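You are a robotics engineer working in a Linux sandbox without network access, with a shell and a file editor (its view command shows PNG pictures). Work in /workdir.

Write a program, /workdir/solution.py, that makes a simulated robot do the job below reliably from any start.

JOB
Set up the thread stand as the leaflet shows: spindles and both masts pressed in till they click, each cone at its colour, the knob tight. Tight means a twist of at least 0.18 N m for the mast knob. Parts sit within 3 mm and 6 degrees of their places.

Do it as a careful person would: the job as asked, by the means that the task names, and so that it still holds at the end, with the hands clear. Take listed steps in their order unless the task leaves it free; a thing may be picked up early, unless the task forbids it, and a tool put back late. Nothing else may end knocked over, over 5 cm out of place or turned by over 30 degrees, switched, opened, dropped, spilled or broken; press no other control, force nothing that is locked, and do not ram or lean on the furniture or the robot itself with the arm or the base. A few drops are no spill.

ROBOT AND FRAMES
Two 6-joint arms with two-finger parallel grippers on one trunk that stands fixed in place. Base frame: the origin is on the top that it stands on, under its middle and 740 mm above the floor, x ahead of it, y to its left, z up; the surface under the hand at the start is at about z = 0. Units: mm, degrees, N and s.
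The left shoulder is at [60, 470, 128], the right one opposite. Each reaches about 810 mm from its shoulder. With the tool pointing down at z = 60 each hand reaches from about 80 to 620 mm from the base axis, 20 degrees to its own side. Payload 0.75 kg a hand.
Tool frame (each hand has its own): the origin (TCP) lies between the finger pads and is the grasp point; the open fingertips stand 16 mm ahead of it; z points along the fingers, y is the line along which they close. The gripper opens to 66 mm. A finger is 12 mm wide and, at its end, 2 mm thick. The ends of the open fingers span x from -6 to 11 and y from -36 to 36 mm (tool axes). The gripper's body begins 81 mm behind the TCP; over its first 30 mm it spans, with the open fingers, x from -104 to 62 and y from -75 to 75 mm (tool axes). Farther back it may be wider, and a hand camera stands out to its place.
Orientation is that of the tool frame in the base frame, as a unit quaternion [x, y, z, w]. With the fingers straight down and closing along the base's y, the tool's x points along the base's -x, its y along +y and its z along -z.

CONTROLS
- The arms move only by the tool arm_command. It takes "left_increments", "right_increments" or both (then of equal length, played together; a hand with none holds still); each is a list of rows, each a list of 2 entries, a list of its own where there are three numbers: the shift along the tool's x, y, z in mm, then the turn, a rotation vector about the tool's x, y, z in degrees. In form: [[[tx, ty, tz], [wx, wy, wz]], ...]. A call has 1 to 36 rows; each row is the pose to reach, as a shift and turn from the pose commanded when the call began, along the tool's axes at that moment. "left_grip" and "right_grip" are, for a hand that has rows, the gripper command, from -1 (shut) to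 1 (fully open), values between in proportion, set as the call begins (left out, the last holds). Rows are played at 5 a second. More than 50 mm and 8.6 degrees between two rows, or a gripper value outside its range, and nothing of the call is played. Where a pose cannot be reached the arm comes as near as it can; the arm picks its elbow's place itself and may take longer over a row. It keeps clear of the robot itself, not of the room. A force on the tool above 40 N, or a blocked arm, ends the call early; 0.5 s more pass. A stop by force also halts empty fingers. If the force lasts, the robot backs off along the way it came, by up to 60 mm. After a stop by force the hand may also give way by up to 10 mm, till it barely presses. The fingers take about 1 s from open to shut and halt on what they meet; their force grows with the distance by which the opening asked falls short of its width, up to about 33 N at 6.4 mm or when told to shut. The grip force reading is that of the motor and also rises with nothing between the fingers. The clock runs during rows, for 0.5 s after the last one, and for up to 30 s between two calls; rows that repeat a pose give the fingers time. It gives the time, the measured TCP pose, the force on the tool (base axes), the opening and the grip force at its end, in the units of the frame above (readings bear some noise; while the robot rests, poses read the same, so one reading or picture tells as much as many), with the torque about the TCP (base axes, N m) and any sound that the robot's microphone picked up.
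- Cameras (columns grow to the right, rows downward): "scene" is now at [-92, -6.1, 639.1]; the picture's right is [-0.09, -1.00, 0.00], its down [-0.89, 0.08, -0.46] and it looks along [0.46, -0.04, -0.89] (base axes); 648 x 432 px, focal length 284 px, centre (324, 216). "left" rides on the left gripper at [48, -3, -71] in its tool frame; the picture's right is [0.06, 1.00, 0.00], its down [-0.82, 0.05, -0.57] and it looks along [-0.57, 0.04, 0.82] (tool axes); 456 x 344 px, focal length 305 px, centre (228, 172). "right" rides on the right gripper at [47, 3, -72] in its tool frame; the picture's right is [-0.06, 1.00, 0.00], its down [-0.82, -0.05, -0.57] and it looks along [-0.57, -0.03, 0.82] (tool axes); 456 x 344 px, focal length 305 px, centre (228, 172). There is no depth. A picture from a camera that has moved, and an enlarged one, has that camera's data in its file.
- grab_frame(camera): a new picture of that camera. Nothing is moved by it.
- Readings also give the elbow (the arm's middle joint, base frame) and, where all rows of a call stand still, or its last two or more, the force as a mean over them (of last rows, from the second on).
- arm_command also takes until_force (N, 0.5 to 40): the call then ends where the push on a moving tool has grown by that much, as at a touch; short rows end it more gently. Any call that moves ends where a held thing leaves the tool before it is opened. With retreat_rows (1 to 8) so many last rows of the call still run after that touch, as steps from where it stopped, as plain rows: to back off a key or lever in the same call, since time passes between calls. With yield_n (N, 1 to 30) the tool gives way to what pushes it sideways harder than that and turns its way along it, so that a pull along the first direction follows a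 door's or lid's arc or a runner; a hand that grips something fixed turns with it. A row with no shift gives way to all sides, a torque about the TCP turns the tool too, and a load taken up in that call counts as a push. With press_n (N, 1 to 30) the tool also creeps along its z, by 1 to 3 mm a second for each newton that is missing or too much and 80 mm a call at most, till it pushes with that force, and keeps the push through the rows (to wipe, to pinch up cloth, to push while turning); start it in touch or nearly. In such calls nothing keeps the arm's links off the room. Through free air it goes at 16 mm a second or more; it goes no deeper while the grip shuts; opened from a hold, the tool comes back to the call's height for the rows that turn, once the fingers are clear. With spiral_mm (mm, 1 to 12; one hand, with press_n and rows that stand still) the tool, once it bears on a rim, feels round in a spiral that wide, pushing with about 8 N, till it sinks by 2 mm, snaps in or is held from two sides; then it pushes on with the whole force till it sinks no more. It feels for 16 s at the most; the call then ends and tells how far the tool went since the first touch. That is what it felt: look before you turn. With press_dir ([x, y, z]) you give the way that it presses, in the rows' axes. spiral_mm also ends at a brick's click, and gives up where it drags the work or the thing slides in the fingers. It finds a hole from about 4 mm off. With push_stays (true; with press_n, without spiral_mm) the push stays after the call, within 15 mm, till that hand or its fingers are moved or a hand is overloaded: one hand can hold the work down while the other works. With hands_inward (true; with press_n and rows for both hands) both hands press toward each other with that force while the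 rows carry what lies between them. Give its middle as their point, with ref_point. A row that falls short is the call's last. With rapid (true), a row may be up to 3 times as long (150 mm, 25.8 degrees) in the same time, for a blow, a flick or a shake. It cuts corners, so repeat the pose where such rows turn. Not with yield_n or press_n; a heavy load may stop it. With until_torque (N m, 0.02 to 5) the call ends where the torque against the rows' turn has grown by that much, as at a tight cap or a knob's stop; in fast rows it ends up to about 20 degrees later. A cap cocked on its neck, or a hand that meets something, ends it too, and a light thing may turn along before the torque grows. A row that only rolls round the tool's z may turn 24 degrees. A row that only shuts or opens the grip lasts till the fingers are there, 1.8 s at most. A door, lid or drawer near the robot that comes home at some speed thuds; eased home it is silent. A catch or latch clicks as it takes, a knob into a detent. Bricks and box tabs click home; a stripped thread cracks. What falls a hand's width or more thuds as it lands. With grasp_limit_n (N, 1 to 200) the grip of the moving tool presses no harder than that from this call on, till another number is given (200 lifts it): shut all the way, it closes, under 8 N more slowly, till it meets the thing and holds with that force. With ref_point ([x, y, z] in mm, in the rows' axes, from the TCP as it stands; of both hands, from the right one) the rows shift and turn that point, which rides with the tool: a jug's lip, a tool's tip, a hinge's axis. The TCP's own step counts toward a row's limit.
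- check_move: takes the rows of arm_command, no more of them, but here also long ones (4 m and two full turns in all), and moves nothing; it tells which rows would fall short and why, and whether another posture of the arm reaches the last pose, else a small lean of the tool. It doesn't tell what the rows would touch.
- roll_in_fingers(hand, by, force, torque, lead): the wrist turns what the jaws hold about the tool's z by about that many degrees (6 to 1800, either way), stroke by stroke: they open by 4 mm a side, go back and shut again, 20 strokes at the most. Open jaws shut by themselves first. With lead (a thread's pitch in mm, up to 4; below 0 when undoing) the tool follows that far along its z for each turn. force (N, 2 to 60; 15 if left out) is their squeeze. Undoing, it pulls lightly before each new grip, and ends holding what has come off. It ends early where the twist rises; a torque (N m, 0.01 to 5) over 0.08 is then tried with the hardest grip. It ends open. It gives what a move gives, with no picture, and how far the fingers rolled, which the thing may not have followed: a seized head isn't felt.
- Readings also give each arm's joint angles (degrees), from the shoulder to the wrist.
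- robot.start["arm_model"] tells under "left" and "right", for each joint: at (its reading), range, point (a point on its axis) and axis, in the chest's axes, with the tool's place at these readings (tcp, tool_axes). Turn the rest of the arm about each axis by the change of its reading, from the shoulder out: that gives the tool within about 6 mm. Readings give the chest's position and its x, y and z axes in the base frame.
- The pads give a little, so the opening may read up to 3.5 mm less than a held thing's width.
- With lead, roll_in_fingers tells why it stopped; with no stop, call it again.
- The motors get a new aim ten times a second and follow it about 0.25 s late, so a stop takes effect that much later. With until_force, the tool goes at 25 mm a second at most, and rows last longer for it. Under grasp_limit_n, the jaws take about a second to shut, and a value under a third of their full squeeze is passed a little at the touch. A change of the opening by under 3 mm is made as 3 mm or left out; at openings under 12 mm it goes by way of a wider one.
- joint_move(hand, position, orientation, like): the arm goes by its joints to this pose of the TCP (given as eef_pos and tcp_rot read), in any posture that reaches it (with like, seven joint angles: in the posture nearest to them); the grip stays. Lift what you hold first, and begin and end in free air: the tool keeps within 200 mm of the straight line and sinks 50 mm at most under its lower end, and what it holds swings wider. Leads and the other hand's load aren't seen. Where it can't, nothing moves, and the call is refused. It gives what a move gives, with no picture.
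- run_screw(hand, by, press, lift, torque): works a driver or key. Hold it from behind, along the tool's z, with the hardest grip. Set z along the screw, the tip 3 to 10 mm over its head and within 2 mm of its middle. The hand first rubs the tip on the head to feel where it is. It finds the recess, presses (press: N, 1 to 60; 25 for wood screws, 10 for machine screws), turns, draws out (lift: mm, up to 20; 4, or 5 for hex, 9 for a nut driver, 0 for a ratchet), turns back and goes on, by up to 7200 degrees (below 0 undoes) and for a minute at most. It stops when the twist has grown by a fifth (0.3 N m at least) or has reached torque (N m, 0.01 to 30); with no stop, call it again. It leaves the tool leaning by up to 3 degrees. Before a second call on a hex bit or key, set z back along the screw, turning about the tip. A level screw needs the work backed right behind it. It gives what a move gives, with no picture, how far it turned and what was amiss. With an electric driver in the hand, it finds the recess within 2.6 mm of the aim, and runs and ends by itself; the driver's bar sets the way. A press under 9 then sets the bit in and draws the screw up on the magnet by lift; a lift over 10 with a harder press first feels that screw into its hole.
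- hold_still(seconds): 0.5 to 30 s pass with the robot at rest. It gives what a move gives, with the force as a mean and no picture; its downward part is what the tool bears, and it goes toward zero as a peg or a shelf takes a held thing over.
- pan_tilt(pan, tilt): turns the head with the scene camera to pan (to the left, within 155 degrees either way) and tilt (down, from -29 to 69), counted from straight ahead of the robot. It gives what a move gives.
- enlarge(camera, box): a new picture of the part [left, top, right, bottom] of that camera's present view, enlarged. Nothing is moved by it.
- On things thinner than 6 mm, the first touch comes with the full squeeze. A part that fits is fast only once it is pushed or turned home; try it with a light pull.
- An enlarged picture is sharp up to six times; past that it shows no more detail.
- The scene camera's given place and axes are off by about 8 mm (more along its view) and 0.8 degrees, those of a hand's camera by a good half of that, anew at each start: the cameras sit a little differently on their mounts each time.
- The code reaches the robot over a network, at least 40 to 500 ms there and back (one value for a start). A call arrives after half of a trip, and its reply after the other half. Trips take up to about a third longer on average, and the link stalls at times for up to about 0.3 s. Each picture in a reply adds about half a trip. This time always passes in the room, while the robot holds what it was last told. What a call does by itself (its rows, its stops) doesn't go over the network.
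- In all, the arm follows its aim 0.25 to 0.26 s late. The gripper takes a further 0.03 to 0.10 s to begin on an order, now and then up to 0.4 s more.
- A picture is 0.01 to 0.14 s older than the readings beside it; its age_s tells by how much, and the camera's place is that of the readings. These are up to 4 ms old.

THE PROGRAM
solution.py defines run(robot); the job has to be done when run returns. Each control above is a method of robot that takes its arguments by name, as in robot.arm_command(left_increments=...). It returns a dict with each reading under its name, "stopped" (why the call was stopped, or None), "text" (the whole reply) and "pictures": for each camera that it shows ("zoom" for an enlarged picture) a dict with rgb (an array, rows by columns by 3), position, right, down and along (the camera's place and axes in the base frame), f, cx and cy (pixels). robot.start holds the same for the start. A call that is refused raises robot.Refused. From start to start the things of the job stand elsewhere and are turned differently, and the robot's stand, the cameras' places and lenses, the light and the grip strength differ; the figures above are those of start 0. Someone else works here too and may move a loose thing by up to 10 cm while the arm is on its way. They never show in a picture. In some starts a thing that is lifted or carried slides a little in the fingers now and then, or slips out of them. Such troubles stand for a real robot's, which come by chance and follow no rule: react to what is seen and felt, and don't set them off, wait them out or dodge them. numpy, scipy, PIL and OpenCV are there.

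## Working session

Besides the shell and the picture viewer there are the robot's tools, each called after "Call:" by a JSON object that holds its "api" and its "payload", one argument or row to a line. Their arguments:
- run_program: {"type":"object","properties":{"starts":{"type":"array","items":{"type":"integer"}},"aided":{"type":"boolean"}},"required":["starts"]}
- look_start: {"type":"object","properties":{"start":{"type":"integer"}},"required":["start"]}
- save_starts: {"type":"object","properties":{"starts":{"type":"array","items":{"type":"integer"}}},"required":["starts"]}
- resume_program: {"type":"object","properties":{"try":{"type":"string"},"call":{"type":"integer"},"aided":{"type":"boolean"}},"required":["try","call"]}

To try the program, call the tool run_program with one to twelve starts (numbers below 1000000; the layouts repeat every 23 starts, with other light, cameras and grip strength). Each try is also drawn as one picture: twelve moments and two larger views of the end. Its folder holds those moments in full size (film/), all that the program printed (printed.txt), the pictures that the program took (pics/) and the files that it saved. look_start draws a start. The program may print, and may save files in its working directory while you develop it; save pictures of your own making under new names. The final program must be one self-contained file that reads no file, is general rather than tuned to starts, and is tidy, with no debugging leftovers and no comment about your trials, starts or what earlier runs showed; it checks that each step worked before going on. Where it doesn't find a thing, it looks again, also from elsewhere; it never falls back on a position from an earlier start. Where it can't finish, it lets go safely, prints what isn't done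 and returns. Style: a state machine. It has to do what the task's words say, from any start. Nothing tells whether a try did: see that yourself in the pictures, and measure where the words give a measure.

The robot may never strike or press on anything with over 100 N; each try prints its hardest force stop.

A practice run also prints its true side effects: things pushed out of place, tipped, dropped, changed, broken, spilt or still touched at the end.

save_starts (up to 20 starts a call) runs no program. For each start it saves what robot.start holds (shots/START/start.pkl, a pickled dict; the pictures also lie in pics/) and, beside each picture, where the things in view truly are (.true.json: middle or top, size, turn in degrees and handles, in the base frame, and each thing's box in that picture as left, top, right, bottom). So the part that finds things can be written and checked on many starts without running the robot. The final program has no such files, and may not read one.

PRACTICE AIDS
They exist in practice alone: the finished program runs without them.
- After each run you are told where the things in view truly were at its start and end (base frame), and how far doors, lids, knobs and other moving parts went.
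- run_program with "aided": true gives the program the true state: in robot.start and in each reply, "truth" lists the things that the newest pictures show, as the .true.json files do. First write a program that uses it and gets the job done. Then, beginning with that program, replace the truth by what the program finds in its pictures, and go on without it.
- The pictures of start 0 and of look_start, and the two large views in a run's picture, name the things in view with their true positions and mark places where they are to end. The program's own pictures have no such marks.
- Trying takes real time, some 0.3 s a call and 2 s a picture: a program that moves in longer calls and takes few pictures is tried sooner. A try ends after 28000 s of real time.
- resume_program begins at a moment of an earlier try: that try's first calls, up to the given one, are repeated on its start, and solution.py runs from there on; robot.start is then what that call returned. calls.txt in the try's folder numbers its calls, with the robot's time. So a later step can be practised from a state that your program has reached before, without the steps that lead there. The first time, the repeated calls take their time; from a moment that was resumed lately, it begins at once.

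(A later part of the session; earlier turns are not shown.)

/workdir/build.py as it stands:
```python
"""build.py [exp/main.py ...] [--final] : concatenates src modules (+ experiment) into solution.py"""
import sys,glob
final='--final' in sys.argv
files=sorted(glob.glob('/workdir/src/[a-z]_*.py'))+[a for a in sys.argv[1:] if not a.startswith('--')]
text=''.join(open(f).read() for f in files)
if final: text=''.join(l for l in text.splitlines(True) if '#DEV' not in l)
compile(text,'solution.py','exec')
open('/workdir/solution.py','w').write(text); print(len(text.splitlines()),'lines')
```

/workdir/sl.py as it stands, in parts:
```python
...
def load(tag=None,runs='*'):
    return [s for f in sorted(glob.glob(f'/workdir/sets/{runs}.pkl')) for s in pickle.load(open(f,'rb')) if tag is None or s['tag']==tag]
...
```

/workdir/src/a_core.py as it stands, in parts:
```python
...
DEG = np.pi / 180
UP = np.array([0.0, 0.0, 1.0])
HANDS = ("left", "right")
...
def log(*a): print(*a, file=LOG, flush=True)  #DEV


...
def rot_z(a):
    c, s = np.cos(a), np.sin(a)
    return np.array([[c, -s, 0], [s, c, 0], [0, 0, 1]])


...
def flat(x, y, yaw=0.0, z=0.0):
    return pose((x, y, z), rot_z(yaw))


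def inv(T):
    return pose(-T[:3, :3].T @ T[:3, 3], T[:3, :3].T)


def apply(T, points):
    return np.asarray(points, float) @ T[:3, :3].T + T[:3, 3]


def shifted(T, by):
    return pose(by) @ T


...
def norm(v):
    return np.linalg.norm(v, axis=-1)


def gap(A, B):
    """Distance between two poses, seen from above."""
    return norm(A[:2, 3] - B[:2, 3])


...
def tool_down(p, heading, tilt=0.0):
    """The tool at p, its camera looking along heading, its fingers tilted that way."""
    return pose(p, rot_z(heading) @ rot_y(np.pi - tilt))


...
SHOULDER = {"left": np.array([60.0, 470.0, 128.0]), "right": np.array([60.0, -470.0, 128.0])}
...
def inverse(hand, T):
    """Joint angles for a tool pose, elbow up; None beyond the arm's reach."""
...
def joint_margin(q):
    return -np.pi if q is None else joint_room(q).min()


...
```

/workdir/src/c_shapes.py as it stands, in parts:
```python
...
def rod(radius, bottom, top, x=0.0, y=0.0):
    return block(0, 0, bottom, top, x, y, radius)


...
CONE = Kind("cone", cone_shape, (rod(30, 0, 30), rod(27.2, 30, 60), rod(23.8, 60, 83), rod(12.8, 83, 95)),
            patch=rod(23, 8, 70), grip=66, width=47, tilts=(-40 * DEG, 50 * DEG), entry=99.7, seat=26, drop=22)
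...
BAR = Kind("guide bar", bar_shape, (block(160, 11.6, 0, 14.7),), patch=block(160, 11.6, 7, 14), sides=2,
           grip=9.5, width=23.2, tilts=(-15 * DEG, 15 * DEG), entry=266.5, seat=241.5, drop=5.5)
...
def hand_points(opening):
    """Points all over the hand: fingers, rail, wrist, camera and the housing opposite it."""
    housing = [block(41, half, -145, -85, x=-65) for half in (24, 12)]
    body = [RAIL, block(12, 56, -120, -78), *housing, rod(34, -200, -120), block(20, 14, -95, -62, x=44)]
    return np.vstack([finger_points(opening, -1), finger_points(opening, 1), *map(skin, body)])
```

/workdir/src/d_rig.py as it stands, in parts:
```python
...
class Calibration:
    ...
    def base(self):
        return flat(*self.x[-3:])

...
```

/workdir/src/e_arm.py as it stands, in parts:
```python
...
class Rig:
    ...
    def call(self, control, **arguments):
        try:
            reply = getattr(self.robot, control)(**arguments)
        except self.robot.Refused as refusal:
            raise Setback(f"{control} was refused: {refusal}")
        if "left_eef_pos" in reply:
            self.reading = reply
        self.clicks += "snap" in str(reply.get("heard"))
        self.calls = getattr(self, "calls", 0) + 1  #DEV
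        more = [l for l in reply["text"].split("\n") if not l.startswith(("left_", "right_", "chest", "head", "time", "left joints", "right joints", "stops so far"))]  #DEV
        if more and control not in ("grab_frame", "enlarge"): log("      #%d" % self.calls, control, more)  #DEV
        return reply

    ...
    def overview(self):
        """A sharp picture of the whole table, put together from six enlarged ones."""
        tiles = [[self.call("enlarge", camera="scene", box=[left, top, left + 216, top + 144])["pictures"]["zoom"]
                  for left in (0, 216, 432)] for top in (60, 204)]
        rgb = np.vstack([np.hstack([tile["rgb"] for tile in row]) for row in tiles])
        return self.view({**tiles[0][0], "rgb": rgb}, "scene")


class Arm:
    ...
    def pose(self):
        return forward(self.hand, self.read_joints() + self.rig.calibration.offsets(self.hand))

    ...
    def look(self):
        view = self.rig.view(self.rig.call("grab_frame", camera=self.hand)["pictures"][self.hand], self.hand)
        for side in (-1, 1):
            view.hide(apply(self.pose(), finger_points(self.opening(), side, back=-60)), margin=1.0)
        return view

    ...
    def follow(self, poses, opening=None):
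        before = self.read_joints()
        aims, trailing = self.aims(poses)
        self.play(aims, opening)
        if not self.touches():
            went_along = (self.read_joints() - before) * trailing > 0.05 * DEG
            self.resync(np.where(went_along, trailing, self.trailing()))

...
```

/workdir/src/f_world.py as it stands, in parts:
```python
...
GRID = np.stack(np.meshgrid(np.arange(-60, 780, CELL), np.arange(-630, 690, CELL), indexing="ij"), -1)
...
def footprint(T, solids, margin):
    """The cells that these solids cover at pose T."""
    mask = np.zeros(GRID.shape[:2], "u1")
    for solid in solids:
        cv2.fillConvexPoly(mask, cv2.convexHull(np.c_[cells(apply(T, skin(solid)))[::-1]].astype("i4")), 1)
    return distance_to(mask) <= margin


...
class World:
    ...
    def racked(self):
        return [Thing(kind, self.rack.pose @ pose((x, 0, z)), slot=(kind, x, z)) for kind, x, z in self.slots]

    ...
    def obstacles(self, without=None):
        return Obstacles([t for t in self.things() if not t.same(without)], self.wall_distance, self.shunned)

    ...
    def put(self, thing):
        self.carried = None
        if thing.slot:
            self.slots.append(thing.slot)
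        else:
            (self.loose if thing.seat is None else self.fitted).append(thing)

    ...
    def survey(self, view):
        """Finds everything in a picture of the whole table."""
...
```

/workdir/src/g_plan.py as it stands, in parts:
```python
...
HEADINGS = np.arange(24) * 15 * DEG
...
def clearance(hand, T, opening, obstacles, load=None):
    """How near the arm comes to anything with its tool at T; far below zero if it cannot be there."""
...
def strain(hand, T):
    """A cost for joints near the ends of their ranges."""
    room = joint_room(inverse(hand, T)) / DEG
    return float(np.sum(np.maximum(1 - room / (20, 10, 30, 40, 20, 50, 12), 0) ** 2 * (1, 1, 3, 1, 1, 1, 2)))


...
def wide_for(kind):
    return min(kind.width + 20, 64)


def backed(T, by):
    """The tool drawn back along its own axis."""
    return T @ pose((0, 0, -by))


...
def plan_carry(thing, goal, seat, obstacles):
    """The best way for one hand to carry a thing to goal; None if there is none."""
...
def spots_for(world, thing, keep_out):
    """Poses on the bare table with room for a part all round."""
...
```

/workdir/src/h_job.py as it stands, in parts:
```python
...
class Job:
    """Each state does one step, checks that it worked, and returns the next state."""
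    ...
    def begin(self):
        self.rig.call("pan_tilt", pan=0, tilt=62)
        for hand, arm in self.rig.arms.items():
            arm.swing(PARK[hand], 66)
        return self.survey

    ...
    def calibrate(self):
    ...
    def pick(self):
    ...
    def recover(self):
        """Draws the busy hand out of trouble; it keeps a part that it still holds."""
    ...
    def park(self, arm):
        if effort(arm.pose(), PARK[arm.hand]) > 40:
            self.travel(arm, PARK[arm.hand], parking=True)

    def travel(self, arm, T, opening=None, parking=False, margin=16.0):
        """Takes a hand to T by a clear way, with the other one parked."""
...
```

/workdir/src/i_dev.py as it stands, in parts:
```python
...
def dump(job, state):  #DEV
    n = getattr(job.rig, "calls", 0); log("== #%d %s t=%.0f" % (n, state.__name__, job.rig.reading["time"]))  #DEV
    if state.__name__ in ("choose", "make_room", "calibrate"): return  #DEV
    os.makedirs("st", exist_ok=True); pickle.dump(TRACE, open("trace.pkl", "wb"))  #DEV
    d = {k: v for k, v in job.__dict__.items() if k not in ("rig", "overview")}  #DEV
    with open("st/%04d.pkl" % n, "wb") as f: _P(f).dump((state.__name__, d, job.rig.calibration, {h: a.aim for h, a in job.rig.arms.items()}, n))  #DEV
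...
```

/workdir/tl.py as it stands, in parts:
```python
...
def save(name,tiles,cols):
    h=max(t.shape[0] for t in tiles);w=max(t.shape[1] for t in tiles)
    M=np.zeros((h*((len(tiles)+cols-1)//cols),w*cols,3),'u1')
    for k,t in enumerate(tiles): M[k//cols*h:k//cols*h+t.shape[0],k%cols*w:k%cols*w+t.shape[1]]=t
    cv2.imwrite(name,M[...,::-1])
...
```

```bash
cd /workdir && cat > exp/d1.py <<'EOF'


def run(robot):
    job = Job(robot); w = job.world; rig = job.rig
    job.begin(); job.survey(); job.calibrate()
    random = np.random.default_rng(int(abs(w.base.pose[0, 3]) * 100))
    used = np.zeros(GRID.shape[:2], bool)
    things = sorted(w.loose, key=lambda t: -t.kind.height) + w.racked()[::-1]
    for thing in things:
        if thing.kind is BAR: continue
        try:
            spots = [(T, s) for T, s in spots_for(w, thing, used) if s > 25 and min(norm(T[:2, 3] - SHOULDER[h][:2]) for h in HANDS) < 480 and min(norm(T[:2, 3] - SHOULDER[h][:2]) for h in HANDS) > 260]
            spots.sort(key=lambda s: gap(s[0], thing.pose) - 3 * min(s[1], 70))
            carry = None
            for T, _ in spots[:60:4]:
                carry = plan_carry(thing, T, None, w.obstacles(thing))
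                if carry: break
            if not carry: log("no carry", thing); continue
            job.carry = carry
            job.pick()
            arm = rig.arms[carry.hand]
            height = random.uniform(90, 150)
            G = shifted(carry.goal @ flat(0, 0, carry.place_spin) @ inv(job.held), UP * height)
            way = rot_z(random.uniform(0, 6.28))[:, 0]
            job.travel(arm, shifted(G, -way * 60))
            arm.follow([shifted(G, way * s) for s in (-35, -10, 15, 35)], wide_for(thing.kind))
            log("DROPPED", thing, carry.goal[:2, 3], "from", height, "way", way, "tilt", carry.tilt / DEG)
            used |= footprint(carry.goal, [rod(30, 0, 10)], 20)
            job.held = None; w.carried = None
            if thing.kind is CONE: w.put(thing); thing.pose = carry.goal
        except Setback as e:
            log("SETBACK", thing, e); job.held = None; w.carried = None
            try: job.recover()
            except Setback as e: log("again", e)
    for arm in rig.arms.values(): job.park(arm)
    view = rig.overview()
    truth = rig.call("grab_frame", camera="scene").get("truth")
    views = [(view.camera, view.rgb, view.f, view.centre, view.pose)]
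    log(truth)
    things = truth["things"] if isinstance(truth, dict) else truth
    state = dict(overview=views[0], truth=things, bare=w.bare, wall=w.wall_distance, base=w.base.pose, rack=w.rack.pose, looks=[])
    pickle.dump(state, open("drops.pkl", "wb"))
    for t in things:
        if not t.get("tilt") or t["tilt"] < 15: continue
        c = np.array(t["centre"])
        for tilt, back in ((0, 110), (45, 75)):
            options = []
            for hand, heading in itertools.product(HANDS, HEADINGS):
                for sign in (1, -1):
                    T = backed(tool_down(c, heading, sign * tilt * DEG), back)
                    if joint_margin(inverse(hand, T)) > 4 * DEG and apply(T, hand_points(66))[:, 2].min() > 35:
                        options.append((strain(hand, T) + (np.sin(heading - t["yaw"] * DEG) ** 2 * 5 if tilt else 0), hand, T))
            for _, hand, T in sorted(options, key=lambda o: o[0])[:8]:
                if clearance(hand, T, 66, w.obstacles()) > 25:
                    try:
                        job.travel(rig.arms[hand], T, 66)
                        v = rig.arms[hand].look()
                        state["looks"].append((t["name"], c, tilt, v.camera, v.rgb, v.f, v.centre, v.pose, v.cover, rig.arms[hand].pose()))
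                    except Setback as e:
                        log("SETBACK look", e)
                        try: job.recover()
                        except Setback as e: pass
                    break
    pickle.dump(state, open("drops.pkl", "wb"))
EOF
python3 build.py exp/d1.py
```

```text
2228 lines
```

Call:
{"api": "run_program", "payload": {
  "starts": [0,9,13],
  "aided": true
}}

```text
start 0: the program ran to its end; ended at 381 s after 185 calls; force stops 1, the hardest at 40 N; side effects: none; picture: runs/034_start0/film.png
truly, at the start (base frame, mm): thread stand base middle [294.0, -5.0, 20.0], turned -90.0 degrees; cone holder middle [444.0, -402.0, 16.0], turned 111.0 degrees; overlock cone middle [271.0, 283.0, 48.0], turned -175.0 degrees; cone holder middle [156.0, -182.0, 16.0], turned -148.0 degrees; overlock cone middle [40.0, 164.0, 48.0], turned -158.0 degrees; cone holder middle [509.0, -138.0, 16.0], turned 128.0 degrees; overlock cone middle [347.0, 401.0, 48.0], turned -19.0 degrees; cone holder middle [261.0, -520.0, 16.0], turned 113.0 degrees; overlock cone middle [163.0, 339.0, 48.0], turned -9.0 degrees; thread guide bar middle [175.0, 41.0, 7.0], turned 85.0 degrees; spindle middle [370.0, -265.0, 59.0], turned -100.0 degrees; spindle middle [363.0, -302.0, 59.0], turned -100.0 degrees; spindle middle [356.0, -340.0, 59.0], turned -100.0 degrees; spindle middle [349.0, -377.0, 59.0], turned -100.0 degrees; lower mast middle [342.0, -416.0, 83.0], turned -100.0 degrees; mast extension middle [240.0, -306.0, 58.0], turned -77.0 degrees
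truly, at the end (base frame, mm): thread stand base middle [294.0, -5.0, 20.0], turned -90.0 degrees; cone holder middle [426.0, -489.0, 16.0], turned 104.0 degrees; overlock cone middle [261.0, 328.0, 48.0], turned -177.0 degrees; cone holder middle [126.0, -319.0, 16.0], turned -138.0 degrees; overlock cone middle [39.0, 156.0, 48.0], turned -146.0 degrees; cone holder middle [407.0, -124.0, 16.0], turned 133.0 degrees; overlock cone middle [347.0, 401.0, 48.0], turned -19.0 degrees; cone holder middle [263.0, -522.0, 16.0], turned 113.0 degrees; overlock cone middle [163.0, 339.0, 48.0], turned -9.0 degrees; thread guide bar middle [175.0, 41.0, 7.0], turned 85.0 degrees; spindle middle [249.0, -150.0, 55.0], turned -92.0 degrees; spindle middle [549.0, -376.0, 44.0], turned 177.0 degrees; spindle middle [549.0, -314.0, 6.0], turned -174.0 degrees; spindle middle [244.0, -279.0, 6.0], turned -48.0 degrees; lower mast middle [246.0, -499.0, 11.0], turned -52.0 degrees; mast extension middle [190.0, -300.0, 58.0], turned -79.0 degrees

start 9: the program ran to its end; ended at 444 s after 219 calls; force stops 0; side effects: overlock purple was dropped, not set down; mast low was dropped, not set down; spindle was dropped, not set down; spindle was dropped, not set down; spindle was dropped, not set down; picture: runs/034_start9/film.png
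truly, at the start (base frame, mm): thread stand base middle [425.0, -77.0, 20.0], turned 156.0 degrees; cone holder middle [30.0, -221.0, 16.0], turned -129.0 degrees; overlock cone middle [327.0, 184.0, 48.0], turned -107.0 degrees; cone holder middle [211.0, -281.0, 16.0], turned 49.0 degrees; overlock cone middle [182.0, 206.0, 48.0], turned -95.0 degrees; cone holder middle [121.0, 13.0, 16.0], turned -20.0 degrees; overlock cone middle [337.0, 341.0, 48.0], turned -122.0 degrees; cone holder middle [110.0, -294.0, 16.0], turned 22.0 degrees; overlock cone middle [230.0, 326.0, 48.0], turned 57.0 degrees; thread guide bar middle [196.0, -1.0, 7.0], turned -92.0 degrees; spindle middle [444.0, -273.0, 59.0], turned -116.0 degrees; spindle middle [428.0, -307.0, 59.0], turned -116.0 degrees; spindle middle [411.0, -342.0, 59.0], turned -116.0 degrees; spindle middle [395.0, -376.0, 59.0], turned -116.0 degrees; lower mast middle [377.0, -412.0, 83.0], turned -116.0 degrees; mast extension middle [214.0, -386.0, 58.0], turned -70.0 degrees
truly, at the end (base frame, mm): thread stand base middle [425.0, -77.0, 20.0], turned 156.0 degrees; cone holder middle [109.0, -237.0, 16.0], turned -140.0 degrees; overlock cone middle [357.0, 88.0, 48.0], turned -104.0 degrees; cone holder middle [262.0, -257.0, 19.0], turned -19.0 degrees; overlock cone middle [148.0, 134.0, 24.0], turned -7.0 degrees; cone holder middle [58.0, 44.0, 18.0], turned 145.0 degrees; overlock cone middle [397.0, 337.0, 48.0], turned -123.0 degrees; cone holder middle [230.0, -114.0, 16.0], turned -46.0 degrees; overlock cone middle [238.0, 255.0, 25.0], turned -15.0 degrees; thread guide bar middle [196.0, -1.0, 7.0], turned -92.0 degrees; spindle middle [141.0, -151.0, 44.0], turned -52.0 degrees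; spindle middle [305.0, -89.0, 44.0], turned -179.0 degrees; spindle middle [477.0, -199.0, 44.0], turned -176.0 degrees; spindle middle [431.0, -543.0, 44.0], turned -178.0 degrees; lower mast middle [423.0, -241.0, 8.0], turned 74.0 degrees; mast extension middle [353.0, -364.0, 58.0], turned -89.0 degrees

start 13: the program ran to its end; ended at 444 s after 223 calls; force stops 0; side effects: spindle was dropped, not set down; overlock orange was dropped, not set down; spindle was dropped, not set down; overlock teal was dropped, not set down; overlock purple was dropped, not set down; mast low was dropped, not set down; picture: runs/034_start13/film.png
truly, at the start (base frame, mm): thread stand base middle [361.0, 32.0, 20.0], turned -95.0 degrees; cone holder middle [174.0, -303.0, 16.0], turned 44.0 degrees; overlock cone middle [450.0, 278.0, 48.0], turned -105.0 degrees; cone holder middle [619.0, -217.0, 16.0], turned -16.0 degrees; overlock cone middle [175.0, 300.0, 48.0], turned 107.0 degrees; cone holder middle [586.0, -99.0, 16.0], turned 124.0 degrees; overlock cone middle [416.0, 399.0, 48.0], turned 158.0 degrees; cone holder middle [483.0, -118.0, 16.0], turned 62.0 degrees; overlock cone middle [226.0, 466.0, 48.0], turned 131.0 degrees; thread guide bar middle [209.0, 13.0, 7.0], turned 74.0 degrees; spindle middle [406.0, -204.0, 59.0], turned -92.0 degrees; spindle middle [404.0, -242.0, 59.0], turned -92.0 degrees; spindle middle [403.0, -280.0, 59.0], turned -92.0 degrees; spindle middle [402.0, -318.0, 59.0], turned -92.0 degrees; lower mast middle [400.0, -358.0, 83.0], turned -92.0 degrees; mast extension middle [222.0, -232.0, 58.0], turned -86.0 degrees
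truly, at the end (base frame, mm): thread stand base middle [361.0, 32.0, 20.0], turned -95.0 degrees; cone holder middle [69.0, -276.0, 16.0], turned 29.0 degrees; overlock cone middle [455.0, 282.0, 25.0], turned -180.0 degrees; overlock cone middle [124.0, 277.0, 48.0], turned 92.0 degrees; cone holder middle [239.0, -332.0, 16.0], turned 160.0 degrees; overlock cone middle [383.0, 468.0, 48.0], turned 161.0 degrees; cone holder middle [325.0, -277.0, 19.0], turned 176.0 degrees; overlock cone middle [348.0, 262.0, 48.0], turned 136.0 degrees; thread guide bar middle [209.0, 13.0, 7.0], turned 74.0 degrees; spindle middle [546.0, -241.0, 6.0], turned 166.0 degrees; spindle middle [98.0, -17.0, 44.0], turned -4.0 degrees; spindle middle [304.0, -145.0, 55.0], turned 0.0 degrees; lower mast middle [408.0, -544.0, 8.0], turned -180.0 degrees; mast extension middle [301.0, -333.0, 9.0], turned 128.0 degrees; mast knob middle [275.0, -506.0, 9.0], turned 59.0 degrees; spindle block middle [398.0, -283.0, 13.0], turned -93.0 degrees
```

```bash
cd /workdir && python3 - <<'EOF'
import pickle,cv2,numpy as np
for s in (0,9,13):
    d=pickle.load(open(f'runs/034_start{s}/drops.pkl','rb'))
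    cv2.imwrite(f'view/o{s}.png',d['overview'][1][...,::-1]); print(s,d['overview'][1].shape,len(d['looks']))
    for t in d['truth']:
        if 'base' not in t['name'] and 'bar' not in t['name']: print('  ',t['name'],t['centre'],t['size'],t['yaw'],t['tilt'])
EOF
grep -h "SETBACK\|no carry" runs/034*/log.txt | cut -c1-200
```

```text
0 (864, 1944, 3) 6
   cone holder [426.0, -489.0, 16.0] [48.0, 48.0, 32.0] 104.0 0
   overlock cone [261.0, 328.0, 48.0] [58.0, 58.0, 95.0] -177.0 0
   cone holder [126.0, -319.0, 16.0] [48.0, 48.0, 32.0] -138.0 0
   overlock cone [39.0, 156.0, 48.0] [58.0, 58.0, 95.0] -146.0 0
   cone holder [407.0, -124.0, 16.0] [48.0, 48.0, 32.0] 133.0 0
   overlock cone [347.0, 401.0, 48.0] [58.0, 58.0, 95.0] -19.0 0
   cone holder [263.0, -522.0, 16.0] [48.0, 48.0, 32.0] 113.0 0
   overlock cone [163.0, 339.0, 48.0] [58.0, 58.0, 95.0] -9.0 0
   spindle [249.0, -150.0, 55.0] [12.0, 12.0, 87.0] -92.0 0
   spindle [549.0, -376.0, 44.0] [12.0, 12.0, 87.0] 177.0 0
   spindle [549.0, -314.0, 6.0] [12.0, 12.0, 87.0] -174.0 90
   spindle [244.0, -279.0, 6.0] [12.0, 12.0, 87.0] -48.0 90
   lower mast [246.0, -499.0, 11.0] [16.0, 16.0, 158.0] -52.0 90
   mast extension [190.0, -300.0, 58.0] [19.0, 19.0, 115.0] -79.0 0
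9 (864, 1944, 3) 6
   cone holder [109.0, -237.0, 16.0] [48.0, 48.0, 32.0] -140.0 0
   overlock cone [357.0, 88.0, 48.0] [58.0, 58.0, 95.0] -104.0 0
   cone holder [262.0, -257.0, 19.0] [48.0, 48.0, 32.0] -19.0 109
   overlock cone [148.0, 134.0, 24.0] [58.0, 58.0, 95.0] -7.0 96
   cone holder [58.0, 44.0, 18.0] [48.0, 48.0, 32.0] 145.0 109
   overlock cone [397.0, 337.0, 48.0] [58.0, 58.0, 95.0] -123.0 0
   cone holder [230.0, -114.0, 16.0] [48.0, 48.0, 32.0] -46.0 0
   overlock cone [238.0, 255.0, 25.0] [58.0, 58.0, 95.0] -15.0 96
   spindle [141.0, -151.0, 44.0] [12.0, 12.0, 87.0] -52.0 0
   spindle [305.0, -89.0, 44.0] [12.0, 12.0, 87.0] -179.0 0
   spindle [477.0, -199.0, 44.0] [12.0, 12.0, 87.0] -176.0 0
   spindle [431.0, -543.0, 44.0] [12.0, 12.0, 87.0] -178.0 0
   lower mast [423.0, -241.0, 8.0] [16.0, 16.0, 158.0] 74.0 90
   mast extension [353.0, -364.0, 58.0] [19.0, 19.0, 115.0] -89.0 0
13 (864, 1944, 3) 10
   cone holder [69.0, -276.0, 16.0] [48.0, 48.0, 32.0] 29.0 0
   overlock cone [455.0, 282.0, 25.0] [58.0, 58.0, 95.0] -180.0 96
   cone holder [577.0, -565.0, 13.0] [48.0, 48.0, 32.0] 3.0 127
   overlock cone [124.0, 277.0, 48.0] [58.0, 58.0, 95.0] 92.0 0
   cone holder [239.0, -332.0, 16.0] [48.0, 48.0, 32.0] 160.0 0
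   overlock cone [383.0, 468.0, 48.0] [58.0, 58.0, 95.0] 161.0 0
   cone holder [325.0, -277.0, 19.0] [48.0, 48.0, 32.0] 176.0 109
   overlock cone [348.0, 262.0, 48.0] [58.0, 58.0, 95.0] 136.0 0
   spindle [546.0, -241.0, 6.0] [12.0, 12.0, 87.0] 166.0 90
   spindle [98.0, -17.0, 44.0] [12.0, 12.0, 87.0] -4.0 0
   spindle [304.0, -145.0, 55.0] [12.0, 12.0, 87.0] 0.0 0
   spindle [450.0, -502.0, 44.0] [12.0, 12.0, 87.0] -175.0 0
   lower mast [408.0, -544.0, 8.0] [16.0, 16.0, 158.0] -180.0 90
   mast extension [301.0, -333.0, 9.0] [19.0, 19.0, 115.0] 128.0 91
SETBACK purple cone the left hand found no clear way
SETBACK yellow cone the left hand found no clear way
SETBACK cone holder the left hand found no clear way
SETBACK knob the right arm was stopped: stopped in row 24 (right hand): the force on the tool passed its limit at 40 N (the readings are from after the stop); the commanded pose is now the measured on
SETBACK spindle the right hand found no clear way
SETBACK spindle the right hand found no clear way
SETBACK teal cone the left hand found no clear way
SETBACK yellow cone the left hand found no clear way
```

View /workdir/view/o13.png

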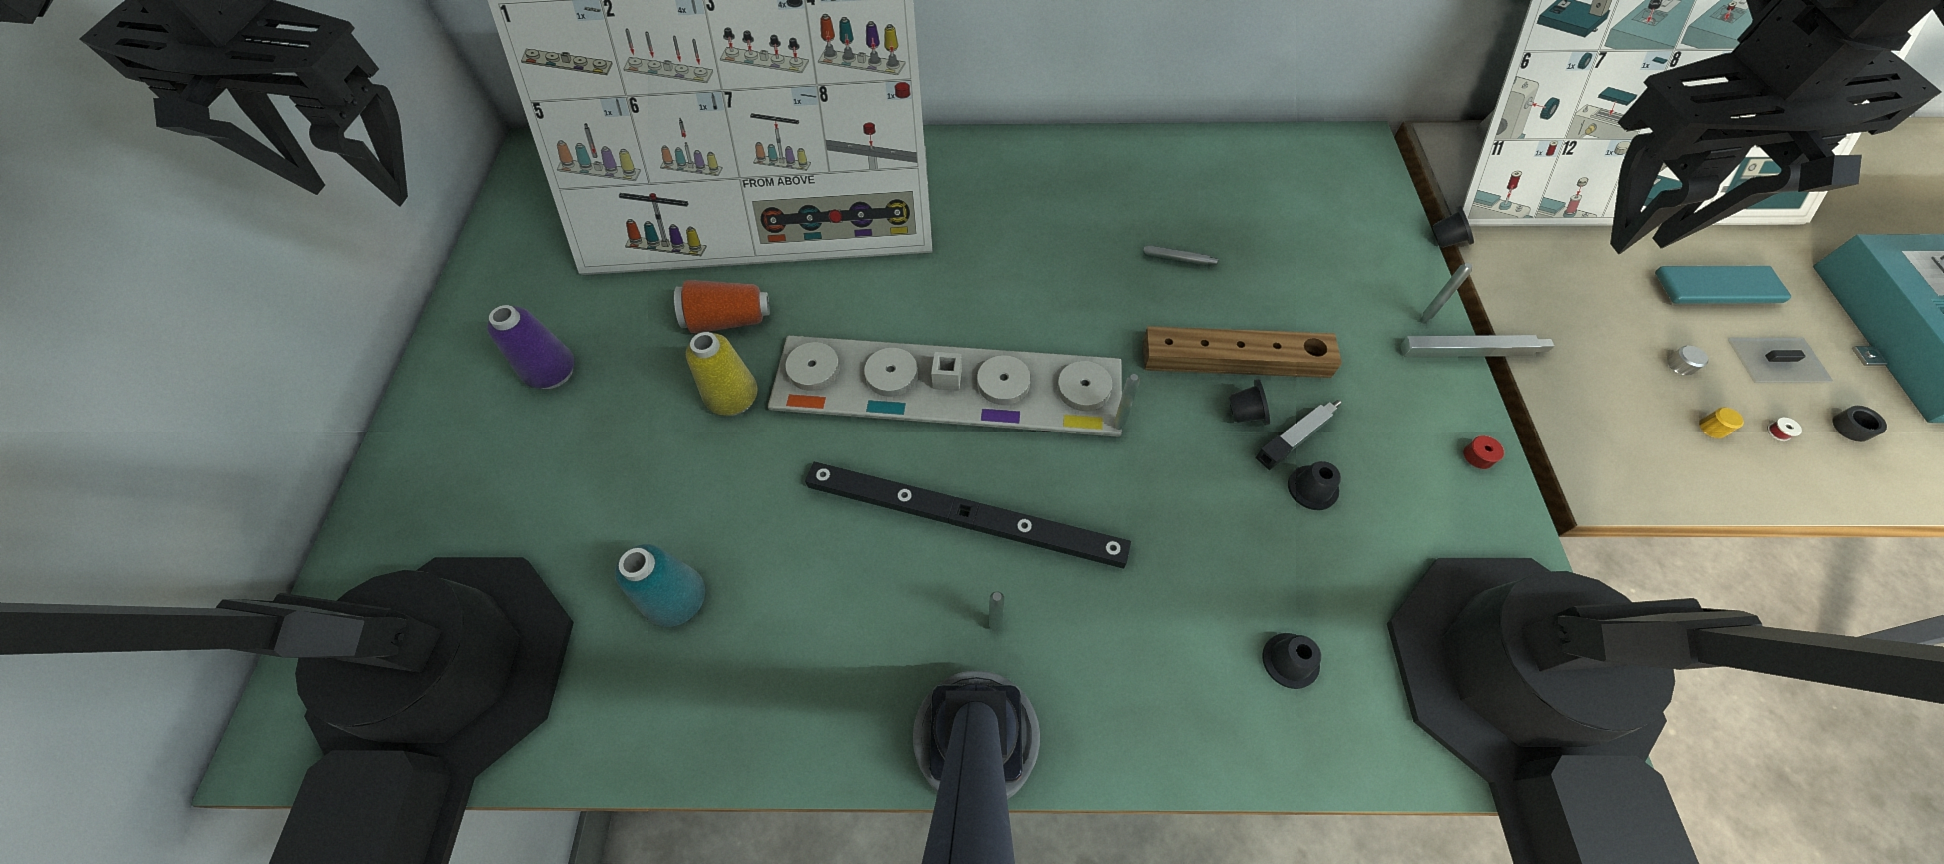

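```bash
cd /workdir && python3 - <<'EOF'
import pickle,cv2,numpy as np
from tl import save
a=[cv2.imread(f'view/o{s}.png')[130:830,350:1650] for s in (0,9)]
cv2.imwrite('view/m.png',np.vstack(a))
tiles=[]
for s in (0,9,13):
    d=pickle.load(open(f'runs/034_start{s}/drops.pkl','rb'))
    for l in d['looks']:
        img=l[4].copy();cv2.putText(img,f'{s} {l[0]} {l[2]}',(4,16),0,.55,(255,255,0),1);tiles.append(cv2.resize(img,None,fx=.7,fy=.7,interpolation=cv2.INTER_AREA))
save('view/m2.png',tiles,6)
EOF
```

```text
(no output)
```

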